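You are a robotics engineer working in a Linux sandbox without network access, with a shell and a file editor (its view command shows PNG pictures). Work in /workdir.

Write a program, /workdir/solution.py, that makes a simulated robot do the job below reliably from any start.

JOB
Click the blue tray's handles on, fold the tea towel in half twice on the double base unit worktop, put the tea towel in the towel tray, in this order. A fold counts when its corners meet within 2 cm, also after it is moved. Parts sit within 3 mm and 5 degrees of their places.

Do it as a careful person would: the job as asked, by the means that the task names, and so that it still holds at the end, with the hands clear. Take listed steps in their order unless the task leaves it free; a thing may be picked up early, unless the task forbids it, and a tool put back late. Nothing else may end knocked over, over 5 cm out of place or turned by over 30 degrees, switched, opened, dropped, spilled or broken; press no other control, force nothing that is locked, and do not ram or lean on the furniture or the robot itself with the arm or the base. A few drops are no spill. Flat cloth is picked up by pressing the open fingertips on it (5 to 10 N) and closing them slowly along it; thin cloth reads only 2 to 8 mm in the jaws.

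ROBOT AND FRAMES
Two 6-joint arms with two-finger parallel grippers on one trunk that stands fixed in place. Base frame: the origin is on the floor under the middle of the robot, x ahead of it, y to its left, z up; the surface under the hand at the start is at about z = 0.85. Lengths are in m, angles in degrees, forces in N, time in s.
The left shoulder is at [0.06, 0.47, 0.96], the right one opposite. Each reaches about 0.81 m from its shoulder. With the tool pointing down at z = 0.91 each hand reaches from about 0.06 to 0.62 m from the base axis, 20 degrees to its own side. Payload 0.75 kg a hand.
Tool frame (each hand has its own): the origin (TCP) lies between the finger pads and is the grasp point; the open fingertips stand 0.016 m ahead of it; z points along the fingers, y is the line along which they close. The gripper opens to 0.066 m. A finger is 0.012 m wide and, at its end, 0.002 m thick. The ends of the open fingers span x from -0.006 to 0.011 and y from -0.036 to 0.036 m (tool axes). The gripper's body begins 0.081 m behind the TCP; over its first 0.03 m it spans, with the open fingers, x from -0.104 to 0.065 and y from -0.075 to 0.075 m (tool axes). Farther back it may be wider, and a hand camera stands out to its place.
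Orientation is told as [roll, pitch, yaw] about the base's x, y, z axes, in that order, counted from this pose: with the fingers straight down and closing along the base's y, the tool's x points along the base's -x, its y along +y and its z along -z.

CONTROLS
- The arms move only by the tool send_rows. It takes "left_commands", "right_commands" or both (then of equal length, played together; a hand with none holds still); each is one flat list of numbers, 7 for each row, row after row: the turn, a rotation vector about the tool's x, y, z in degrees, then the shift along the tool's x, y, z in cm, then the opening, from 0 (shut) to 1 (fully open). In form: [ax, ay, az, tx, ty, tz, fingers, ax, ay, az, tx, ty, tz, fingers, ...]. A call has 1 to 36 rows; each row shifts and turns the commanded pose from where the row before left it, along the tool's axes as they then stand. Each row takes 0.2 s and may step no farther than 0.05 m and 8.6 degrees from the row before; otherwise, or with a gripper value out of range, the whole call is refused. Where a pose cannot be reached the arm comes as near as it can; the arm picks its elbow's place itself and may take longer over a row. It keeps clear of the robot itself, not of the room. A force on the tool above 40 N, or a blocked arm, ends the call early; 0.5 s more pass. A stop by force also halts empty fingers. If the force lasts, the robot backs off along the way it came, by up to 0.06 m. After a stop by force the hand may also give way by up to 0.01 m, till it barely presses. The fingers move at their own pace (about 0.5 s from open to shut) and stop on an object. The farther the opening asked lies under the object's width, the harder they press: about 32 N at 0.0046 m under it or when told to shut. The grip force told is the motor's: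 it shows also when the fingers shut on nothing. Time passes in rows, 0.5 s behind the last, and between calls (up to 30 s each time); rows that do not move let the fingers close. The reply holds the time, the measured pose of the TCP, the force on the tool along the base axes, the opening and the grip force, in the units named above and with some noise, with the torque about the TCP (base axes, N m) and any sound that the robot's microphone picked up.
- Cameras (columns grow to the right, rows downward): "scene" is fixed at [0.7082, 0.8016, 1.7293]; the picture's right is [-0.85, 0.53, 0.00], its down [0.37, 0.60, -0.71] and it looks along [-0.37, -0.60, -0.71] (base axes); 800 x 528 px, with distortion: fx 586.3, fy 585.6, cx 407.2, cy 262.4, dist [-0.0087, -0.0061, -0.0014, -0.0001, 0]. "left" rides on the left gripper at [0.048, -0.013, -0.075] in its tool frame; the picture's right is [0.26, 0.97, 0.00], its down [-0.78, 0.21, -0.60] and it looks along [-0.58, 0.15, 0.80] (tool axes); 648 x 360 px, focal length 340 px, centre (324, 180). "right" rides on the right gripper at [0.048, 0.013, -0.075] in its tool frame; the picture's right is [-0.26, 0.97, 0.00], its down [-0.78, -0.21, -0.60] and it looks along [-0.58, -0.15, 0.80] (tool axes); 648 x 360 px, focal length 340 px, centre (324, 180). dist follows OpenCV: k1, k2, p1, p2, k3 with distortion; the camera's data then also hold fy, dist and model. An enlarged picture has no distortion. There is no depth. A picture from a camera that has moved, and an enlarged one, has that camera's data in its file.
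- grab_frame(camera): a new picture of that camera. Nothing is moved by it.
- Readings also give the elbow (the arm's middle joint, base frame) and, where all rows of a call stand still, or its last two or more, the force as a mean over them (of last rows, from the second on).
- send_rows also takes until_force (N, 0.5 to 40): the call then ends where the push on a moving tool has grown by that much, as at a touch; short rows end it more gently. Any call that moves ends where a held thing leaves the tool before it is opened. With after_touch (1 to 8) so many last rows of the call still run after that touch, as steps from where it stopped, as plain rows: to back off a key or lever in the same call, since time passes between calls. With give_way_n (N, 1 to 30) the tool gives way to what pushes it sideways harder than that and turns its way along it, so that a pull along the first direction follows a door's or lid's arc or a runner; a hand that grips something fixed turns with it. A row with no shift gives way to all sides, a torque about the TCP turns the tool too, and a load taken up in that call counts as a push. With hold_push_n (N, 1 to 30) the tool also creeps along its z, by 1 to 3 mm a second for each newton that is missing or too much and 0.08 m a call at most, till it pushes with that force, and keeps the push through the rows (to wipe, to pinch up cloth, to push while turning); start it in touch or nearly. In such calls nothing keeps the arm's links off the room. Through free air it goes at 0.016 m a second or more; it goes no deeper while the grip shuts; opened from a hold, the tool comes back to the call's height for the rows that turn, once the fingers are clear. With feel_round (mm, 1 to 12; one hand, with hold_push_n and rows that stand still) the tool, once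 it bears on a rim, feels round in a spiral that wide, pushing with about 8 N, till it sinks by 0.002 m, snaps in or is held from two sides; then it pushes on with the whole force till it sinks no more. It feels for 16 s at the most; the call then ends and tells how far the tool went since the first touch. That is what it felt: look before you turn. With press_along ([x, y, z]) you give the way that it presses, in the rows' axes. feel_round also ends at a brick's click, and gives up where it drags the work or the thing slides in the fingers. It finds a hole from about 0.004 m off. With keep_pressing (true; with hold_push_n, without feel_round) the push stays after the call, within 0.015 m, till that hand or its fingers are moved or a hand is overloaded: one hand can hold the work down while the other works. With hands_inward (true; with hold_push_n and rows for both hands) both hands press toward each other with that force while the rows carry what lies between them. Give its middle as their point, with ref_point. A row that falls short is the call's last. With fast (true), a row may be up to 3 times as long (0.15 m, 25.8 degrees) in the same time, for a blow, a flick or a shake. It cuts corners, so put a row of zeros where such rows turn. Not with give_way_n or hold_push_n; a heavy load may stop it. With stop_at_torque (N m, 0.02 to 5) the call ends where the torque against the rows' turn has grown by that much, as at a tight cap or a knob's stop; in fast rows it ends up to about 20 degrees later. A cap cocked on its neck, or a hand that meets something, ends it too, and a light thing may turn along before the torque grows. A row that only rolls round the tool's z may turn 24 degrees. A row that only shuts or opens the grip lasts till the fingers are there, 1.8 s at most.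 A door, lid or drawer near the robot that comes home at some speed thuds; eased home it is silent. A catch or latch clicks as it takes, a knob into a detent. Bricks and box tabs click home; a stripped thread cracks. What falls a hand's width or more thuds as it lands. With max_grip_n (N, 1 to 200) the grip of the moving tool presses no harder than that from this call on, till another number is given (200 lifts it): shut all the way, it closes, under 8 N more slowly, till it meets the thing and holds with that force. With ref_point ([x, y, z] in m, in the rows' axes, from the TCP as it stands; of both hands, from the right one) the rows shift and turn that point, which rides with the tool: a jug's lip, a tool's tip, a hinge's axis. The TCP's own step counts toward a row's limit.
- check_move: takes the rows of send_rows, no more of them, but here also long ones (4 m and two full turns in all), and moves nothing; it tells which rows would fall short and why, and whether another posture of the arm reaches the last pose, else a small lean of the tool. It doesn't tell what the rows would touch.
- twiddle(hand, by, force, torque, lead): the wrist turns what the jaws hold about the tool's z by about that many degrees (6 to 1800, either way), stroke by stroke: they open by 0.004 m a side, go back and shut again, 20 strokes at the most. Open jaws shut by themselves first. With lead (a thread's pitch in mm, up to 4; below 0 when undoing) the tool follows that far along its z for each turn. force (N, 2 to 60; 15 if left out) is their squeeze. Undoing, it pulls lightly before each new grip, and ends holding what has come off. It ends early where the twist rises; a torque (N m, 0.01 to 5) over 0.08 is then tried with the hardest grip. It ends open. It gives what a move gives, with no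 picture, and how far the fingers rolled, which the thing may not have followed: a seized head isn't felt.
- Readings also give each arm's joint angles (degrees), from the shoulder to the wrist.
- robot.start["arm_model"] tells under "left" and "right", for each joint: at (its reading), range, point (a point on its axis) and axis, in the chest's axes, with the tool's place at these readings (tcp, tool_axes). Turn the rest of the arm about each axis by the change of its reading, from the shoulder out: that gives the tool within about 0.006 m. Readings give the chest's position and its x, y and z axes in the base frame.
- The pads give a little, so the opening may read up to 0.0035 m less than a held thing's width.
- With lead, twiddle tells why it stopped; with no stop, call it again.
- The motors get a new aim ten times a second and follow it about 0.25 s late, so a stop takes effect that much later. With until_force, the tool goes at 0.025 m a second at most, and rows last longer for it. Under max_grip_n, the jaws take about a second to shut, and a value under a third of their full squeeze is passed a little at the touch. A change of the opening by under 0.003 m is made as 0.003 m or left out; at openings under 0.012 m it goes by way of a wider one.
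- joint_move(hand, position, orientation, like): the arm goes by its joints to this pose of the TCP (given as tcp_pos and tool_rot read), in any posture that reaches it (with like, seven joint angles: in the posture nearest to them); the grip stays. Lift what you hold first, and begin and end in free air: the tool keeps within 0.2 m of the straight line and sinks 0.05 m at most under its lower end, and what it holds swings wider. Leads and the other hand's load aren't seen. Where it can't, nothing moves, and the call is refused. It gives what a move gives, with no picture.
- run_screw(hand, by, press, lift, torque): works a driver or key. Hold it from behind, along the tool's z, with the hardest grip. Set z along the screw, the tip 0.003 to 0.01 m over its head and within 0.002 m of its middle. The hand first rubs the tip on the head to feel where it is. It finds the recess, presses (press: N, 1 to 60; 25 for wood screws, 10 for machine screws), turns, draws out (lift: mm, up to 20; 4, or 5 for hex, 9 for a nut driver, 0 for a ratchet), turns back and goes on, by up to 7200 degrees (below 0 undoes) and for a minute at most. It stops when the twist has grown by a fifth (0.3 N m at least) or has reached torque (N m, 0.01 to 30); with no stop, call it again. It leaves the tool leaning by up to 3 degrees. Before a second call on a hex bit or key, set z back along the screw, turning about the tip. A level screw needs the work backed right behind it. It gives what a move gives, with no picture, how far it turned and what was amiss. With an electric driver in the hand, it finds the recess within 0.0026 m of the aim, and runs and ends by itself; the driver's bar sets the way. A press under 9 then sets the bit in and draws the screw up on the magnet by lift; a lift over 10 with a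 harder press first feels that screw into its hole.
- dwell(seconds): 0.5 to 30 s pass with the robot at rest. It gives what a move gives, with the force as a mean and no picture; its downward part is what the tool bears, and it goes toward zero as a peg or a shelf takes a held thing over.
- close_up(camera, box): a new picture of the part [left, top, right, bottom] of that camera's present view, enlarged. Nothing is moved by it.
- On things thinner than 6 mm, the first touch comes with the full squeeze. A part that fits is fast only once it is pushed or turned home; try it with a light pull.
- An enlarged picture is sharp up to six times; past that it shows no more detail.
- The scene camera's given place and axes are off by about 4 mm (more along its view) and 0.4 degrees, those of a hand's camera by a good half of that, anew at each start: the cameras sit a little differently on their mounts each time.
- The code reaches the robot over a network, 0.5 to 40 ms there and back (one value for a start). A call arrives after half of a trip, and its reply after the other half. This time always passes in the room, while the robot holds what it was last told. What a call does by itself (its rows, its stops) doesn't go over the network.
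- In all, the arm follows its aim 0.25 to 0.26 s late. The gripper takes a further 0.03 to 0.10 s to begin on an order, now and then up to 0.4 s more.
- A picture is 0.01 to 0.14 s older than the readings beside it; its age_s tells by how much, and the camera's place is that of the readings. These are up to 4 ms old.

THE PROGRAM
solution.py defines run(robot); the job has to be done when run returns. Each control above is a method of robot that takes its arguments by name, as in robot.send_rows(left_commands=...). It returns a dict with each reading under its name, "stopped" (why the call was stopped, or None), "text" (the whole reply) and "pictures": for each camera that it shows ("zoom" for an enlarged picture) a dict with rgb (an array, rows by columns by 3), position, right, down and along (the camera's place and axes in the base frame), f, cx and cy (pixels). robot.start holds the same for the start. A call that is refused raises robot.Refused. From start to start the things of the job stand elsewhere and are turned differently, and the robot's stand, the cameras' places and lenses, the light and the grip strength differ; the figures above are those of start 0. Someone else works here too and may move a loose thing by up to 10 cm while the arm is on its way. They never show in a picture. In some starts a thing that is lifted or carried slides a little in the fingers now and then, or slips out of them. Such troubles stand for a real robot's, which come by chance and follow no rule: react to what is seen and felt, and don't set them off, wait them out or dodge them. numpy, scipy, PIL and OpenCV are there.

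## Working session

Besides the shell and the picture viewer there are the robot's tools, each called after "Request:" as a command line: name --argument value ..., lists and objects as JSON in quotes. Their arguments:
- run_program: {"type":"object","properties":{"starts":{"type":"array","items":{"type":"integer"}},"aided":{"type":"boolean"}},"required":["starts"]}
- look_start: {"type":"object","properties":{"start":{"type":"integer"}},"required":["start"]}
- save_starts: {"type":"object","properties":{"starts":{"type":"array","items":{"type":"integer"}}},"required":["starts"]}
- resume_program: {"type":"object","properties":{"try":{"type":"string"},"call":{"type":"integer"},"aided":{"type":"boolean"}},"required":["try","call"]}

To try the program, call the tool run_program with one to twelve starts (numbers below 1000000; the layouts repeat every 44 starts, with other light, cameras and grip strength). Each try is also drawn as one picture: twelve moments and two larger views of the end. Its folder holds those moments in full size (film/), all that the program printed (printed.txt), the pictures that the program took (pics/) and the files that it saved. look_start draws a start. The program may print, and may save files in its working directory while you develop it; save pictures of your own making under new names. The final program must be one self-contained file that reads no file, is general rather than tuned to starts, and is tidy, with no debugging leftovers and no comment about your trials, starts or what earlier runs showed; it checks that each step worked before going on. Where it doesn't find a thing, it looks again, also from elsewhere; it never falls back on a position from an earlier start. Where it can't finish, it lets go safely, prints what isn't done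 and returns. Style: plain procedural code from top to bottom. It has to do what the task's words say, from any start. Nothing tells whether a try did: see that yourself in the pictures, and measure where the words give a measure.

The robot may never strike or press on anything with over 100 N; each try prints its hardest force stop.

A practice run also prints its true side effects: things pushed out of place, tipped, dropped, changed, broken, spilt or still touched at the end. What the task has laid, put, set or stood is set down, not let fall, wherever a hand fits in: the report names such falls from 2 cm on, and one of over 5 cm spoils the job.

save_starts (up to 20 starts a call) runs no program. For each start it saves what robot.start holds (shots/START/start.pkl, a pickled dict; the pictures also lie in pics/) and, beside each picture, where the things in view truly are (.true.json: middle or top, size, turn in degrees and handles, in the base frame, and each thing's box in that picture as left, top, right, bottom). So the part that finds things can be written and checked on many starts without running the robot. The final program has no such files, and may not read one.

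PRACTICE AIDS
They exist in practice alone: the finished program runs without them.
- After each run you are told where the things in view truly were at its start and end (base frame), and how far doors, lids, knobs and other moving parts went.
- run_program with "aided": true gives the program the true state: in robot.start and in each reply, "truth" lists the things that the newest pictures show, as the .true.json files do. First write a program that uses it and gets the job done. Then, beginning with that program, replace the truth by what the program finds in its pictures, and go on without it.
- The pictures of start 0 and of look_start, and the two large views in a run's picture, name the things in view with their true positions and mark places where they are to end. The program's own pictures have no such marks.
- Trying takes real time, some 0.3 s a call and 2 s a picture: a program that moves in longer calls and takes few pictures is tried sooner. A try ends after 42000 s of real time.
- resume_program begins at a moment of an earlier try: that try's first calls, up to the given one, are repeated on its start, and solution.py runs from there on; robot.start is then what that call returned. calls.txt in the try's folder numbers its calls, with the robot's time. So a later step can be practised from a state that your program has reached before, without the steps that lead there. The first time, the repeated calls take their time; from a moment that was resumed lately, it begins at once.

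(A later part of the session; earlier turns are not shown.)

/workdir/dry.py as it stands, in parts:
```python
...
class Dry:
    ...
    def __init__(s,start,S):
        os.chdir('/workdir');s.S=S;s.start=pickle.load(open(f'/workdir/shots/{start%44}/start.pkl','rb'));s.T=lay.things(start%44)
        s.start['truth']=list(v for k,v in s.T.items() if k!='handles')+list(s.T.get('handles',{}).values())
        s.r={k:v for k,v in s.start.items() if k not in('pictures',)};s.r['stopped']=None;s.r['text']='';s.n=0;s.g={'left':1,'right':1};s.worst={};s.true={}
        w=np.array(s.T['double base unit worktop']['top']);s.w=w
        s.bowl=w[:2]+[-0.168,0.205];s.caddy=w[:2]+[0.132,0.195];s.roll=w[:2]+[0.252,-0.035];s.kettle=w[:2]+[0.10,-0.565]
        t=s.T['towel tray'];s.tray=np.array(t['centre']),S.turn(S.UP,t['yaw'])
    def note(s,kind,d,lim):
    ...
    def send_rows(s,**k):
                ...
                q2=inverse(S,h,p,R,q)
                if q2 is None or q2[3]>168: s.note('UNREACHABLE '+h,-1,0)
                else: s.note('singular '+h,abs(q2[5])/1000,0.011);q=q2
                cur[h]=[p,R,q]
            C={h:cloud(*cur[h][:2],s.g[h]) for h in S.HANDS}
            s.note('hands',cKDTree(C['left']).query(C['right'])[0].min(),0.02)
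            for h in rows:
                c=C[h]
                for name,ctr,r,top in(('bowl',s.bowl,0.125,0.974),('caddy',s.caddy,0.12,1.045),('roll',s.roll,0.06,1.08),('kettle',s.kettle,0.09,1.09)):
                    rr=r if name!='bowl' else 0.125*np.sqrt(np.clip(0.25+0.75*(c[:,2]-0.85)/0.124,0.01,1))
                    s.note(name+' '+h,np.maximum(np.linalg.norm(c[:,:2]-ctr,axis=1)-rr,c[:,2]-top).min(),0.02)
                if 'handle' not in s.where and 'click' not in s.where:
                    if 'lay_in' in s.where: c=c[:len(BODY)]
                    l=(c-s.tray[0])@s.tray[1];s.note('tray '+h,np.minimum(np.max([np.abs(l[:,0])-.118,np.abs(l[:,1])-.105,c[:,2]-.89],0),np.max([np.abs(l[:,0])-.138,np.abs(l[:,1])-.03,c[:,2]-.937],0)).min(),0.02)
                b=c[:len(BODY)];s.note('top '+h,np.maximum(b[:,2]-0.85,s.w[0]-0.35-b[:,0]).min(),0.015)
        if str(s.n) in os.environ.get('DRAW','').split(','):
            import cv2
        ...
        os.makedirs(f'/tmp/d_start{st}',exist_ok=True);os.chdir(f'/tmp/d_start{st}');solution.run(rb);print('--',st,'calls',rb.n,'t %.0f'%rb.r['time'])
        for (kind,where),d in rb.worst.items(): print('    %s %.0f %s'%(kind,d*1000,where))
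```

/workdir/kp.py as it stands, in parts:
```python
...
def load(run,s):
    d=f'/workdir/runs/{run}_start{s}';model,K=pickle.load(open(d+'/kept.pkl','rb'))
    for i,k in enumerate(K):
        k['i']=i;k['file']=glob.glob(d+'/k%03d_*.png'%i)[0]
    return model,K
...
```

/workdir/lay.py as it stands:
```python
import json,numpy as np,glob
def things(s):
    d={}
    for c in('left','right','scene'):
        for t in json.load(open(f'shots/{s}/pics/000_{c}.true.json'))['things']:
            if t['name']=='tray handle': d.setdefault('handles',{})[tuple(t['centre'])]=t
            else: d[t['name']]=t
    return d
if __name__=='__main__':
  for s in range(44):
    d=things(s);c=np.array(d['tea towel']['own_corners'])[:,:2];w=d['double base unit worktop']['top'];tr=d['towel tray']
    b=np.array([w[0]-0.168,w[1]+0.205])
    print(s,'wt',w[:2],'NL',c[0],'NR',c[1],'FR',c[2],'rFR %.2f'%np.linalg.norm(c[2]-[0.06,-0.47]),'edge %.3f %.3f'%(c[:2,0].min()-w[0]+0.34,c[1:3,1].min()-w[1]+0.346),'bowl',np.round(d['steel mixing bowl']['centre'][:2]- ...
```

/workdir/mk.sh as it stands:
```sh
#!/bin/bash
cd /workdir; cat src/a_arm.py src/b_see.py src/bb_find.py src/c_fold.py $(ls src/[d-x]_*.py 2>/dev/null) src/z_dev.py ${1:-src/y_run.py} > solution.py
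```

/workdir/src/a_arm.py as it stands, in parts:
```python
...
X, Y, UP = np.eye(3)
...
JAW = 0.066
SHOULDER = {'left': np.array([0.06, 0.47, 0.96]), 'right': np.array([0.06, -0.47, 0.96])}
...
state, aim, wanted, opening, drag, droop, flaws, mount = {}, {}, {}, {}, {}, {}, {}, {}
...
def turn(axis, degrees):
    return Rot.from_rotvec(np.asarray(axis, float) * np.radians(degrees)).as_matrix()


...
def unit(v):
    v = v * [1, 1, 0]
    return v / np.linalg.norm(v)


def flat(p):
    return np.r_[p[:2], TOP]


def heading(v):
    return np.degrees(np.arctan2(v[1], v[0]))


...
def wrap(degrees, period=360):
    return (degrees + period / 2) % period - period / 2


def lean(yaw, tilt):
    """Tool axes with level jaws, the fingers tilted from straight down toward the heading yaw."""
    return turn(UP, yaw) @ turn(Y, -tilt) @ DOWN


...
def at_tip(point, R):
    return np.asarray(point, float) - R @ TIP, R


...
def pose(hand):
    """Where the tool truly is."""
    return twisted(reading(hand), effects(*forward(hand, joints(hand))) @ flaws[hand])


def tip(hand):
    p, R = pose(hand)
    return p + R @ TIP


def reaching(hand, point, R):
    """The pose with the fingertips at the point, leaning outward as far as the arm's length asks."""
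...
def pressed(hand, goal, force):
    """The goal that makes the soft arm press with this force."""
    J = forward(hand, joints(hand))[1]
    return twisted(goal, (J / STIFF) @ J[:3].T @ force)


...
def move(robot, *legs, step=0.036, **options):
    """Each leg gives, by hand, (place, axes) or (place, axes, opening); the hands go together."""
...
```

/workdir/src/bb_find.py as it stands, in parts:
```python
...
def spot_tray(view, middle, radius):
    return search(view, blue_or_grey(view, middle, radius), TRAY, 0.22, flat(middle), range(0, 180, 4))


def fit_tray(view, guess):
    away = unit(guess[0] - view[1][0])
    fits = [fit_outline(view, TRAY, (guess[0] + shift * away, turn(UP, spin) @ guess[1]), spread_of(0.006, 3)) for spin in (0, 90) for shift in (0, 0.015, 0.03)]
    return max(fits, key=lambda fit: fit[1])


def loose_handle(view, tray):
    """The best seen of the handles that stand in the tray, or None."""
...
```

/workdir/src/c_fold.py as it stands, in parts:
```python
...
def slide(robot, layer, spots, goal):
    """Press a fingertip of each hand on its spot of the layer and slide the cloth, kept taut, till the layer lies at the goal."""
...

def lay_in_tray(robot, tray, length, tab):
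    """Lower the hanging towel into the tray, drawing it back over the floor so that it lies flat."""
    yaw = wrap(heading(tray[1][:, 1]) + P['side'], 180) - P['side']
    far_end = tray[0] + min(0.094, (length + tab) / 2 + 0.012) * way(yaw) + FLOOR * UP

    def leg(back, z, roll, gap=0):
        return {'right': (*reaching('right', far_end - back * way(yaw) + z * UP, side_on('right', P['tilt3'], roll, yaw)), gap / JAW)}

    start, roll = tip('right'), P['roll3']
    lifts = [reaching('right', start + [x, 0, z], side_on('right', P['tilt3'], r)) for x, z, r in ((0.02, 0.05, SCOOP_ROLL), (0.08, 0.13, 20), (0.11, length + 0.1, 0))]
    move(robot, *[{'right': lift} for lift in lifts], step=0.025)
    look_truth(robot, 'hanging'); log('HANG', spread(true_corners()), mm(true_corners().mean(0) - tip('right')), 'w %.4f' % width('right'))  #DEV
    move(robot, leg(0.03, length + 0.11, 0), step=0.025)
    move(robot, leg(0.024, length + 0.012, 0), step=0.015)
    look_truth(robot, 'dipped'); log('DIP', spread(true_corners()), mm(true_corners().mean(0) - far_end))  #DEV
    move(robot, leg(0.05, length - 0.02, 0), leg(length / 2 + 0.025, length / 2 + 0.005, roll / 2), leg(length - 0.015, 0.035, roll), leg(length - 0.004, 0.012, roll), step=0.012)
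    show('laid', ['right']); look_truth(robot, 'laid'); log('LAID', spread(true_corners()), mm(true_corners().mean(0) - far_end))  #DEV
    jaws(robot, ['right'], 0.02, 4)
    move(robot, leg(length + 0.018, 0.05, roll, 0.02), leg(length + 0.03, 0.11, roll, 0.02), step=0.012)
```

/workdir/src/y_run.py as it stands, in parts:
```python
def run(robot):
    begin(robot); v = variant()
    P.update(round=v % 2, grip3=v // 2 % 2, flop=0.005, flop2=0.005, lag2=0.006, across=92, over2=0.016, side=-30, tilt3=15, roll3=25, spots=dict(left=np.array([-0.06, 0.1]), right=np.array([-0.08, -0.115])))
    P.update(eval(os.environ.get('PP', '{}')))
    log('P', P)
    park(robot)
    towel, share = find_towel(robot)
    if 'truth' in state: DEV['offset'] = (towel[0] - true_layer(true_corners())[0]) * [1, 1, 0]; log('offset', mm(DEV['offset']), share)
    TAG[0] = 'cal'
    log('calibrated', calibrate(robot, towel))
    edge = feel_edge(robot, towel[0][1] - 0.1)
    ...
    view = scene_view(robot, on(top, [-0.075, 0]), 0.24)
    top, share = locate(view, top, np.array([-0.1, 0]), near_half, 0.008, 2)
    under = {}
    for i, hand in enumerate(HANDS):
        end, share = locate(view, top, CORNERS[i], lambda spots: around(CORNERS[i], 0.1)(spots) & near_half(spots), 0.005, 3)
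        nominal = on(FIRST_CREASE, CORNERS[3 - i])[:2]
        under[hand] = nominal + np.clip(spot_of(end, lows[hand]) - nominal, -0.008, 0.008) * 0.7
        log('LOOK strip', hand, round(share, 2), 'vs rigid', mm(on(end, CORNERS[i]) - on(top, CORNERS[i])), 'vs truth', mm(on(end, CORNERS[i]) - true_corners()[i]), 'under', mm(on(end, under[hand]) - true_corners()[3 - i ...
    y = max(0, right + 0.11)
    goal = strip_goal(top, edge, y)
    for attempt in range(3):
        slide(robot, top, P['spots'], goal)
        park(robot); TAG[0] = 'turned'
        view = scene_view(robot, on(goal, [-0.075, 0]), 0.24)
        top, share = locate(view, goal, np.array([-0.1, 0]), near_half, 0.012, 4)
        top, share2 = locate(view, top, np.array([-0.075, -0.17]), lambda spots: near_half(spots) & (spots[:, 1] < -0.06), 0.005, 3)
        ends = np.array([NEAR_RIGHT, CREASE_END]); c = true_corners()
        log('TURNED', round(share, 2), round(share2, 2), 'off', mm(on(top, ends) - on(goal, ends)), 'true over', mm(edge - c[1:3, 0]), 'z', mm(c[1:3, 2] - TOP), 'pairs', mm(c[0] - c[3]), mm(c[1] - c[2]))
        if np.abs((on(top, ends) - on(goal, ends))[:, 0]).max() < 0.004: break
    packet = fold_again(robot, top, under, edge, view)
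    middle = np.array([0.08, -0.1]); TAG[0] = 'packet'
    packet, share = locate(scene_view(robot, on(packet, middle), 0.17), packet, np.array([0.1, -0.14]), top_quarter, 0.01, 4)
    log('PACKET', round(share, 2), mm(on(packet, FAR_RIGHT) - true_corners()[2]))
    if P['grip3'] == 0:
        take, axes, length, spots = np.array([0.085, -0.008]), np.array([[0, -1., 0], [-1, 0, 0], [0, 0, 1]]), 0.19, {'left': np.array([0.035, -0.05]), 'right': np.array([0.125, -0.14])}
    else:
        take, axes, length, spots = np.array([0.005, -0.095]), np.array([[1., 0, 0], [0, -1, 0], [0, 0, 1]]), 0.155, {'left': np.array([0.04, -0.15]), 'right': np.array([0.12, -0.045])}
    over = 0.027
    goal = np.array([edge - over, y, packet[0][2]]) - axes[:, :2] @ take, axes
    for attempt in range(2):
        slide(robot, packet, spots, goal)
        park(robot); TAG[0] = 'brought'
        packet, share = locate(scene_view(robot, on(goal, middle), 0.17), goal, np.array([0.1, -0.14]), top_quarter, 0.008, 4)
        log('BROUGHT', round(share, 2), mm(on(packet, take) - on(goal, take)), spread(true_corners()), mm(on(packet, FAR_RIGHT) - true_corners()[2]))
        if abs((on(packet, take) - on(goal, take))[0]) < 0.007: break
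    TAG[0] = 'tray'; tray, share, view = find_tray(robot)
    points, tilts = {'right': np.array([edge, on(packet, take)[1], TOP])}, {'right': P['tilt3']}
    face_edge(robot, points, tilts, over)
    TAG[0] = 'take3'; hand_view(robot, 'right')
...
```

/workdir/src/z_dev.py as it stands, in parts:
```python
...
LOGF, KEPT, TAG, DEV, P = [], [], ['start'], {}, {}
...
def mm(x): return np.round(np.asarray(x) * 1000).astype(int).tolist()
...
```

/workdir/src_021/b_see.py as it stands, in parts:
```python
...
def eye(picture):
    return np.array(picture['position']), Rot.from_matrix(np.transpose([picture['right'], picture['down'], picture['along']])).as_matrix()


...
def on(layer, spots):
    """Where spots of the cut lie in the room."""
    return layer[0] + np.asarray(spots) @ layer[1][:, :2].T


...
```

```bash
cd /workdir; python3 - <<'E'
s=open('/workdir/dry.py').read()
s=s.replace("""        for (kind,where),d in rb.worst.items(): print('    %s %.0f %s'%(kind,d*1000,where))""","""        W={}
        import re
        for (kind,where),d in rb.worst.items():
            k=kind,re.sub(r':\\d+','',where.split(' ',1)[1]);W[k]=min(W.get(k,(9,'')),(d,where.split()[0]))
        print('   ','; '.join('%s %.0f %s %s'%(k[0],d*1000,n,k[1]) for k,(d,n) in W.items() if d<float(os.environ.get('LIM',0.012))))""")
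open('/workdir/dry.py','w').write(s)
import lay
for l in (23,25,35,39,0,14,19):
    T=lay.things(l);print(l,T['double base unit worktop']['top'],T['towel tray']['centre'],T['towel tray']['yaw'],[(k,v.get('centre'),v.get('size'),v.get('yaw')) for k,v in T.items() if k in('electric kettle','kettle switch','mug')])
E
python3 dry.py 0 14 19 23 25 35 39 128 95 2>&1 | tail -70
```

```text
23 [0.598, 0.235, 0.85] [0.369, -0.27, 0.876] 172.0 [('kettle switch', [0.6, -0.319, 0.888], None, None), ('mug', [0.59, -0.49, 0.897], [0.116, 0.078, 0.095], -120.0), ('electric kettle', [0.699, -0.33, 0.964], [0.219, 0.156, 0.196], -110.0)]
25 [0.598, 0.235, 0.85] [0.397, -0.262, 0.876] -179.0 [('kettle switch', [0.6, -0.319, 0.888], None, None), ('mug', [0.59, -0.49, 0.897], [0.116, 0.078, 0.095], -120.0)]
35 [0.598, 0.235, 0.85] [0.434, -0.261, 0.876] 0.0 [('kettle switch', [0.6, -0.319, 0.888], None, None), ('mug', [0.59, -0.49, 0.897], [0.116, 0.078, 0.095], -120.0), ('electric kettle', [0.699, -0.33, 0.964], [0.219, 0.156, 0.196], -110.0)]
39 [0.598, 0.185, 0.85] [0.422, -0.287, 0.876] 171.0 [('kettle switch', [0.6, -0.369, 0.888], None, None), ('electric kettle', [0.699, -0.38, 0.964], [0.219, 0.156, 0.196], -110.0)]
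0 [0.598, 0.235, 0.85] [0.385, -0.274, 0.876] -87.0 [('kettle switch', [0.6, -0.319, 0.888], None, None), ('mug', [0.59, -0.49, 0.897], [0.116, 0.078, 0.095], -120.0), ('electric kettle', [0.699, -0.33, 0.964], [0.219, 0.156, 0.196], -110.0)]
14 [0.598, 0.285, 0.85] [0.42, -0.204, 0.876] 93.0 [('kettle switch', [0.6, -0.269, 0.888], None, None)]
19 [0.648, 0.235, 0.85] [0.451, -0.293, 0.876] -89.0 [('kettle switch', [0.65, -0.319, 0.888], None, None), ('mug', [0.64, -0.49, 0.897], [0.116, 0.078, 0.095], -120.0)]
-- 0 calls 106 t 197
    singular left 8 #82 fold_again/carry_over; hands 0 #91 slide; hands 0 #93 park
-- 14 calls 106 t 200
    tray right 11 #9 feel_edge; tray right -14 #91 slide; tray right 5 #63 fold_once/carry_over; tray right -1 #64 fold_once/lay_down; singular left 5 #82 fold_again/carry_over; tray right 10 #82 fold_again/carry_over; tray right 6 #84 fold_again/lay_down; hands 1 #91 slide; hands 1 #93 park
-- 19 calls 110 t 201
    tray right 8 #68 fold_once/lay_down; singular left 10 #86 fold_again/carry_over; tray right -5 #86 fold_again/carry_over; tray right -3 #87 fold_again/lay_down; hands 0 #95 slide; hands 1 #97 park
-- 23 calls 106 t 202
    bowl left 11 #63 fold_once/carry_over; singular left 8 #82 fold_again/carry_over; hands 0 #91 slide; hands 0 #93 park; UNREACHABLE right -1000 #103 lay_in_tray; UNREACHABLE right -1000 #106 park
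-- 25 calls 106 t 203
    singular left 9 #82 fold_again/carry_over; tray right 9 #84 fold_again/lay_down; hands 0 #91 slide; hands 0 #93 park; UNREACHABLE right -1000 #103 lay_in_tray; UNREACHABLE right -1000 #106 park
-- 35 calls 106 t 202
    kettle right -12 #27 click_on; kettle right -0 #32 park; singular left 10 #82 fold_again/carry_over; tray right 9 #84 fold_again/lay_down; hands 1 #91 slide; hands 1 #93 park; UNREACHABLE right -1000 #103 lay_in_tray; UNREACHABLE right -1000 #106 park
-- 39 calls 106 t 200
    kettle right -1 #45 click_on; kettle right 0 #49 park; singular left 11 #82 fold_again/carry_over; hands 1 #91 slide; hands 1 #93 park; UNREACHABLE right -1000 #103 lay_in_tray; UNREACHABLE right -1000 #106 park
-- 128 calls 110 t 200
    bowl left 5 #67 fold_once/carry_over; bowl left 7 #68 fold_once/lay_down; singular left 11 #86 fold_again/carry_over; hands 2 #95 slide; hands 3 #97 park; tray right 6 #107 lay_in_tray
-- 95 calls 110 t 199
    bowl left 10 #8 calibrate; bowl left 2 #67 fold_once/carry_over; bowl left 1 #68 fold_once/lay_down; tray right 11 #68 fold_once/lay_down; singular left 11 #86 fold_again/carry_over; hands 2 #95 slide; hands 3 #97 park; tray right 6 #107 lay_in_tray
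```

```bash
cd /workdir; python3 - <<'E'
s=open('/workdir/dry.py').read()
s=s.replace("s.kettle=w[:2]+[0.10,-0.565]","s.kettle=w[:2]+[0.112,-0.535]").replace("('kettle',s.kettle,0.09,1.09)","('kettle',s.kettle,0.072,1.07)")
open('/workdir/dry.py','w').write(s)
s=open('src/c_fold.py').read()
s=s.replace('''def lay_in_tray(''','''def draw_packet(robot, packet, goal):
    """Press both fingertips of the nearer hand on the folded towel and slide it till it lies at the goal."""
    start, end = flat(on(packet, PRESS_SPOT)), flat(on(goal, PRESS_SPOT))
    spin = wrap(heading(goal[1][:, 0]) - heading(packet[1][:, 0]))
    hand = 'left' if start[1] > -0.03 else 'right'
    axes = reaching(hand, start + 0.04 * UP, lean(heading(start - SHOULDER[hand]), 5))[1]

    def leg(s, z, force=0):
        push = force * (0.4 * unit(end - start) * (s > 0) - UP)
        return {hand: (*pressed(hand, at_tip(start + s * (end - start) + z * UP, turn(UP, spin * s) @ axes), push), 0.04 / JAW)}

    move(robot, {hand: (*reaching(hand, start + 0.12 * UP, axes), 0.04 / JAW)}, leg(0, 0.035))
    move(robot, leg(0, 0.006, 5), step=0.012, touching=True)
    missed = flat(tip(hand)) - start
    move(robot, leg(0.05, 0.006, 5), leg(1, 0.006, 5), step=0.015, touching=True)
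    for _ in range(2):
        short = end + missed - flat(tip(hand))
        if np.linalg.norm(short) > 0.003:
            move(robot, {hand: (wanted[hand][0] + short, wanted[hand][1])}, touching=True)
    place, axes = pose(hand)
    move(robot, *[{hand: (place + z * UP, axes)} for z in (0, 0.01, 0.04)], step=0.015)


PRESS_SPOT = np.array([0.08, -0.075])


def lay_in_tray(''')
open('src/c_fold.py','w').write(s)
s=open('src/y_run.py').read()
a=s.index("    if P['grip3'] == 0:");b=s.index("    over = 0.027")
s=s[:a]+"    take, axes, length = np.array([0.08, -0.008]), np.array([[0, -1., 0], [-1, 0, 0], [0, 0, 1]]), 0.19\n"+s[b:]
s=s.replace("slide(robot, packet, spots, goal)","draw_packet(robot, packet, goal)").replace("side=-30","side=30").replace("grip3=v // 2 % 2, ","").replace("over = 0.027","over = (0.027, 0.036)[v // 2 % 2]")
s=s.replace("y = max(0, right + 0.11)","y = max(0.02, right + 0.11)")
s=s.replace("np.array([edge - over, y, packet[0][2]])","np.array([edge - over, min(y, 0.03), packet[0][2]])")
open('src/y_run.py','w').write(s)
E
./mk.sh; python3 dry.py 0 14 19 23 35 39 128 95 2>&1 | tail -70
cat > t_h.py <<'E'
import pickle,numpy as np,cv2,solution as S,mont
S.log=lambda *a:print(*a,end=' ')
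fs=[]
for s in [0,4,58,132,179,241]:
    d=pickle.load(open(f'runs/018_start{s}/kept.pkl','rb'));K=d[1] if isinstance(d,tuple) else d;k=K[5]
    p=dict(k['pic'],rgb=cv2.imread(f'runs/018_start{s}/k005.png')[...,::-1].copy());view=p,S.eye(p)
    tr,sh=S.fit_tray(view,S.spot_tray(view,np.array([0.42,-0.3,0]),0.38));print(s,round(sh,2),S.mm(tr[0]),round(S.heading(tr[1][:,0]),1),end=' ');h=S.loose_handle(view,tr);print(h and S.mm(h[0]),[(t['centre'],t['yaw']) for t in k['truth'] if t['name'] in('towel tray','tray handle')])
E
python3 t_h.py
```

```text
-- 0 calls 106 t 194
    singular left 8 #82 fold_again/carry_over
-- 14 calls 106 t 196
    tray right 11 #9 feel_edge; tray right -4 #71 slide; tray right 5 #63 fold_once/carry_over; tray right -1 #64 fold_once/lay_down; singular left 5 #82 fold_again/carry_over; tray right 10 #82 fold_again/carry_over; tray right 6 #84 fold_again/lay_down
-- 19 calls 110 t 198
    tray right 8 #68 fold_once/lay_down; singular left 9 #86 fold_again/carry_over; tray right -1 #86 fold_again/carry_over; tray right -3 #87 fold_again/lay_down
-- 23 calls 106 t 197
    bowl left 11 #63 fold_once/carry_over; singular left 8 #82 fold_again/carry_over
-- 35 calls 106 t 197
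    kettle right 3 #27 click_on; singular left 9 #82 fold_again/carry_over; tray right 9 #84 fold_again/lay_down
-- 39 calls 106 t 195
    singular left 9 #82 fold_again/carry_over
-- 128 calls 110 t 197
    bowl left 5 #67 fold_once/carry_over; bowl left 7 #68 fold_once/lay_down; singular left 9 #86 fold_again/carry_over
-- 95 calls 110 t 196
    bowl left 10 #8 calibrate; bowl left 2 #67 fold_once/carry_over; bowl left 1 #68 fold_once/lay_down; tray right 11 #68 fold_once/lay_down; singular left 9 #86 fold_again/carry_over
0 0.92 [391, -274, 850] 92.8    handle 0.67 [382, -309, 854] [([0.385, -0.274, 0.876], -87.0), ([0.372, -0.219, 0.877], -91.0), ([0.377, -0.309, 0.877], -83.0)]
4 0.99 [377, -276, 850] 88.9    handle 0.02    handle 0.02    handle 0.02 None [([0.375, -0.277, 0.876], -91.0), ([0.366, -0.222, 0.877], -95.0), ([0.364, -0.312, 0.877], -87.0)]
58 0.88 [428, -206, 850] 92.3    handle 0.97 [436, -177, 854] [([0.42, -0.204, 0.876], 93.0), ([0.432, -0.259, 0.877], 89.0), ([0.428, -0.169, 0.877], 97.0)]
132 0.86 [387, -283, 850] 92.6    handle 0.96 [375, -228, 854] [([0.385, -0.274, 0.876], -87.0), ([0.372, -0.22, 0.877], -91.0), ([0.377, -0.309, 0.877], -83.0)]
179 0.92 [409, -258, 850] 88.9    handle 0.88 [398, -293, 854] [([0.404, -0.266, 0.876], -91.0), ([0.395, -0.211, 0.877], -95.0), ([0.393, -0.301, 0.877], -87.0)]
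241 0.17 [397, -245, 850] 21.9    handle 0.97 [368, -303, 854] [([0.382, -0.345, 0.876], -93.0), ([0.375, -0.289, 0.877], -97.0), ([0.37, -0.379, 0.877], -89.0)]
```

```bash
cd /workdir && ls && wc -l src/*.py && cat mk.sh && cat src/a_arm.py
```

```text
cal1.py
cal2.py
cal3.pkl
cal3.py
cal4.py
cal5.py
clr.py
dev.py
dry.py
dry2.py
exp.py
exp016.py
exp2.py
exph.py
f-01_start.jpg
fing.py
fr.py
fr2.py
fr3.py
head.py
ik.py
kp.py
lay.py
lg.sh
lib0.py
lib1.py
lib2.py
mk.sh
mont.py
ov1.py
pics
pj.py
rect.py
runs
see2.py
shots
solution.py
src
src_021
start0
stiff.py
summ.py
t_cal.py
t_e2.py
t_e3.py
t_edge.py
t_find.py
t_find2.py
t_h.py
t_l2.py
t_land.py
t_tab.py
tab.py
tmpl.py
tmpl2.py
tmpl3.py
v
vis.py
  243 src/a_arm.py
  198 src/b_see.py
  211 src/bb_find.py
  415 src/c_fold.py
   81 src/y_run.py
   49 src/z_dev.py
 1197 total
#!/bin/bash
cd /workdir; cat src/a_arm.py src/b_see.py src/bb_find.py src/c_fold.py $(ls src/[d-x]_*.py 2>/dev/null) src/z_dev.py ${1:-src/y_run.py} > solution.py
import cv2
import numpy as np
from scipy.interpolate import CubicSpline
from scipy.ndimage import map_coordinates
from scipy.optimize import least_squares
from scipy.spatial.transform import Rotation as Rot

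HANDS = ('left', 'right')
SIDE = {'left': 1, 'right': -1}
TOP = 0.85
X, Y, UP = np.eye(3)
DOWN = np.diag([-1., 1., -1.])
TIP = np.array([0.004, 0., 0.0155])
FINGER_EDGE = 0.0085
JAW = 0.066
SHOULDER = {'left': np.array([0.06, 0.47, 0.96]), 'right': np.array([0.06, -0.47, 0.96])}
REACH = 0.575
MOVING = [0, 1, 3, 4, 5, 6]
STIFF = np.array([200., 330., 250., 60., 80., 20.])
FRICTION = np.radians([0.18, 0.42, 0.38, 0.18, 0.22, 0.28])
# How far the joints' zeros, the arm's foot and the tool may be from what the readings assume.
DOUBT = np.r_[np.radians([1, 0.8, 0.8, 2.2, 1.5, 2]), 0.012, 0.012, 0.003, 0.001, 0.001, 0.004, 0.005, 0.005, 0.005]

state, aim, wanted, opening, drag, droop, flaws, mount = {}, {}, {}, {}, {}, {}, {}, {}


# ---------------------------------------------------------------- geometry

def turn(axis, degrees):
    return Rot.from_rotvec(np.asarray(axis, float) * np.radians(degrees)).as_matrix()


def angle(A, B):
    return np.degrees(Rot.from_matrix(A.T @ B).magnitude())


def unit(v):
    v = v * [1, 1, 0]
    return v / np.linalg.norm(v)


def flat(p):
    return np.r_[p[:2], TOP]


def heading(v):
    return np.degrees(np.arctan2(v[1], v[0]))


def way(degrees):
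    return turn(UP, degrees)[:, 0]


def wrap(degrees, period=360):
    return (degrees + period / 2) % period - period / 2


def lean(yaw, tilt):
    """Tool axes with level jaws, the fingers tilted from straight down toward the heading yaw."""
    return turn(UP, yaw) @ turn(Y, -tilt) @ DOWN


def twist(start, end):
    return np.r_[end[0] - start[0], Rot.from_matrix(end[1] @ start[1].T).as_rotvec()]


def twisted(start, by):
    return start[0] + by[:3], Rot.from_rotvec(by[3:]).as_matrix() @ start[1]


def within(frame, inner):
    return frame[0] + frame[1] @ inner[0], frame[1] @ inner[1]


def relative(frame, outer):
    return frame[1].T @ (outer[0] - frame[0]), frame[1].T @ outer[1]


def inverse(frame):
    return relative(frame, (np.zeros(3), np.eye(3)))


def at_tip(point, R):
    return np.asarray(point, float) - R @ TIP, R


# ---------------------------------------------------------------- arms

def begin(robot):
    state.update(robot.start)
    for hand in HANDS:
        drag[hand], droop[hand], flaws[hand] = np.zeros(6), np.zeros(6), np.zeros(len(DOUBT))
        aim[hand] = wanted[hand] = reading(hand)
        opening[hand] = min(1., width(hand) / JAW + 0.01)
        mount[hand] = relative(reading(hand), eye(state['pictures'][hand]))


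def width(hand):
    return state[hand + '_grip_width']


def joints(hand):
    return np.array(state[hand + '_joint angles'], float)


def reading(hand):
    return np.array(state[hand + '_tcp_pos']), Rot.from_euler('xyz', state[hand + '_tool_rot'], degrees=True).as_matrix() @ DOWN


def forward(hand, q):
    """The tool's pose as it would be read at these joint angles, and the Jacobian."""
    model = state['arm_model'][hand]
    R, t, axes = np.eye(3), np.zeros(3), []
    for a, p, q0, qi in zip(np.array(model['axis']), np.array(model['point']), model['at'], q):
        if a.any():
            a = a / np.linalg.norm(a)
            axes.append((R @ a, R @ p + t))
            Ri = turn(a, qi - q0)
            t, R = t + R @ (p - Ri @ p), R @ Ri
    P = R @ model['tcp'] + t
    J = np.array([np.r_[np.cross(a, P - p), a] for a, p in axes]).T
    return (P + state['chest position'], R @ np.array(model['tool_axes']).T), J


def effects(read, J):
    """How each of the arm's flaws shifts and turns the tool."""
    return np.hstack([J, np.eye(6, 3), np.kron(np.eye(2), read[1])])


def pose(hand):
    """Where the tool truly is."""
    return twisted(reading(hand), effects(*forward(hand, joints(hand))) @ flaws[hand])


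def tip(hand):
    p, R = pose(hand)
    return p + R @ TIP


def reaching(hand, point, R):
    """The pose with the fingertips at the point, leaning outward as far as the arm's length asks."""
    shoulder = SHOULDER[hand] + flaws[hand][6:9]
    axis = unit(np.cross(point - shoulder, UP))
    leaning = Rot.from_rotvec(np.outer(np.radians(np.arange(0, 60, 0.25)), axis)).as_matrix() @ R
    fits = np.linalg.norm(point - (0.216 + flaws[hand][11]) * leaning[:, :, 2] - shoulder, axis=1) < REACH
    return at_tip(point, leaning[fits.argmax() if fits.any() else -1])


def follow(hand, q, goal):
    """The joint angles near q that truly put the tool at the goal, with the pose read there and the Jacobian."""
    q, weight = q.copy(), np.array([1, 1, 1, 0.2, 0.2, 0.2])
    for _ in range(30):
        read, J = forward(hand, q)
        miss, A = twist(twisted(read, effects(read, J) @ flaws[hand]), goal) * weight, J * weight[:, None]
        if np.linalg.norm(miss) < 3e-5:
            break
        step = np.linalg.solve(A.T @ A + 1e-4 * np.eye(6), A.T @ miss)
        q[MOVING] += np.degrees(step * min(1, 0.3 / np.abs(step).max()))
    return q, read, J


def pressed(hand, goal, force):
    """The goal that makes the soft arm press with this force."""
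    J = forward(hand, joints(hand))[1]
    return twisted(goal, (J / STIFF) @ J[:3].T @ force)


def send(robot, aims, **options):
    """aims: for each hand one (place, axes, opening) a row. Tells whether all rows ran."""
    count = max(len(path) for path in aims.values())
    for first in range(0, count, 36):
        rows = {}
        for hand, path in aims.items():
            rows[hand + '_commands'] = numbers = []
            for i in range(first, min(count, first + 36)):
                p, R, g = path[min(i, len(path) - 1)]
                shift, spin = relative(aim[hand], (p, R))
                numbers += [float(v) for v in np.r_[Rot.from_matrix(spin).as_rotvec(degrees=True), shift * 100, g]]
                aim[hand], opening[hand] = (p, R), g
        state.update(robot.send_rows(**rows, **options))
        if 'sound' in state['text'].lower() or 'click' in state['text'] or 'thud' in state['text']: log('   SOUND', extra())  #DEV
        if state['stopped'] or 'out of reach' in state['text']:
            log('   STOP', extra())  #DEV
            for hand in aims:
                aim[hand], wanted[hand] = reading(hand), pose(hand)
            return False
    return True


def rows_for(start, end, step, swing):
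    return int(np.ceil(max(np.linalg.norm(end[0] - start[0]) / step, angle(start[1], end[1]) / swing, 1) - 1e-6))


def between(start, end, count):
    by = twist(start, end)
    return [(*twisted(start, by * s), start[2] + (end[2] - start[2]) * s) for s in np.arange(1, count + 1) / count]


def play(robot, paths, touching=False, **options):
    """Take the hands along their paths, the aim leading by the joints' friction and the arm's droop."""
    aims = {}
    for hand, path in paths.items():
        q = follow(hand, joints(hand), wanted[hand] if touching else pose(hand))[0]
        aims[hand], last = [], aim[hand]
        for p, R, g in path:
            before = q
            q, read, J = follow(hand, q, (p, R))
            drag[hand] = np.clip(drag[hand] + (q - before)[MOVING] / 0.1, -1, 1)
            ahead = twisted(read, droop[hand] + J @ (FRICTION * drag[hand]))
            aims[hand] += between((*last, g), (*ahead, g), rows_for(last, ahead, 0.049, 8.5))
            last = ahead
        wanted[hand] = path[-1][:2]
    done = send(robot, aims, **options)
    if done and not touching:
        for hand in paths:
            droop[hand] = twist(reading(hand), aim[hand]) - forward(hand, joints(hand))[1] @ (FRICTION * drag[hand])
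    return done


def move(robot, *legs, step=0.036, **options):
    """Each leg gives, by hand, (place, axes) or (place, axes, opening); the hands go together."""
    hands = [hand for hand in HANDS if any(hand in leg for leg in legs)]
    paths = {hand: [(*wanted[hand], opening[hand])] for hand in hands}
    for leg in legs:
        ends = {hand: (*leg[hand], paths[hand][-1][2])[:3] if hand in leg else paths[hand][-1] for hand in hands}
        count = max(rows_for(paths[hand][-1], ends[hand], step, 6.8) for hand in hands)
        for hand in hands:
            paths[hand] += between(paths[hand][-1], ends[hand], count)
    return play(robot, {hand: path[1:] for hand, path in paths.items()}, **options)


def jaws(robot, hands, gap, rows=3, **options):
    return send(robot, {hand: [(*aim[hand], gap / JAW)] * rows for hand in hands}, **options)


def shifted(hands, by):
    return {hand: reaching(hand, wanted[hand][0] + wanted[hand][1] @ TIP + by, wanted[hand][1]) for hand in hands}


def park(robot):
    """Raise both hands and draw them back out of the scene camera's view of the work."""
    high = {hand: reaching(hand, np.r_[tip(hand)[:2], max(tip(hand)[2], TOP + 0.17)], wanted[hand][1]) for hand in HANDS}
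    move(robot, high, {'left': at_tip([0.2, 0.27, 1.08], lean(-50, 0)), 'right': at_tip([0.22, -0.5, 1.1], lean(10, 0))})
```

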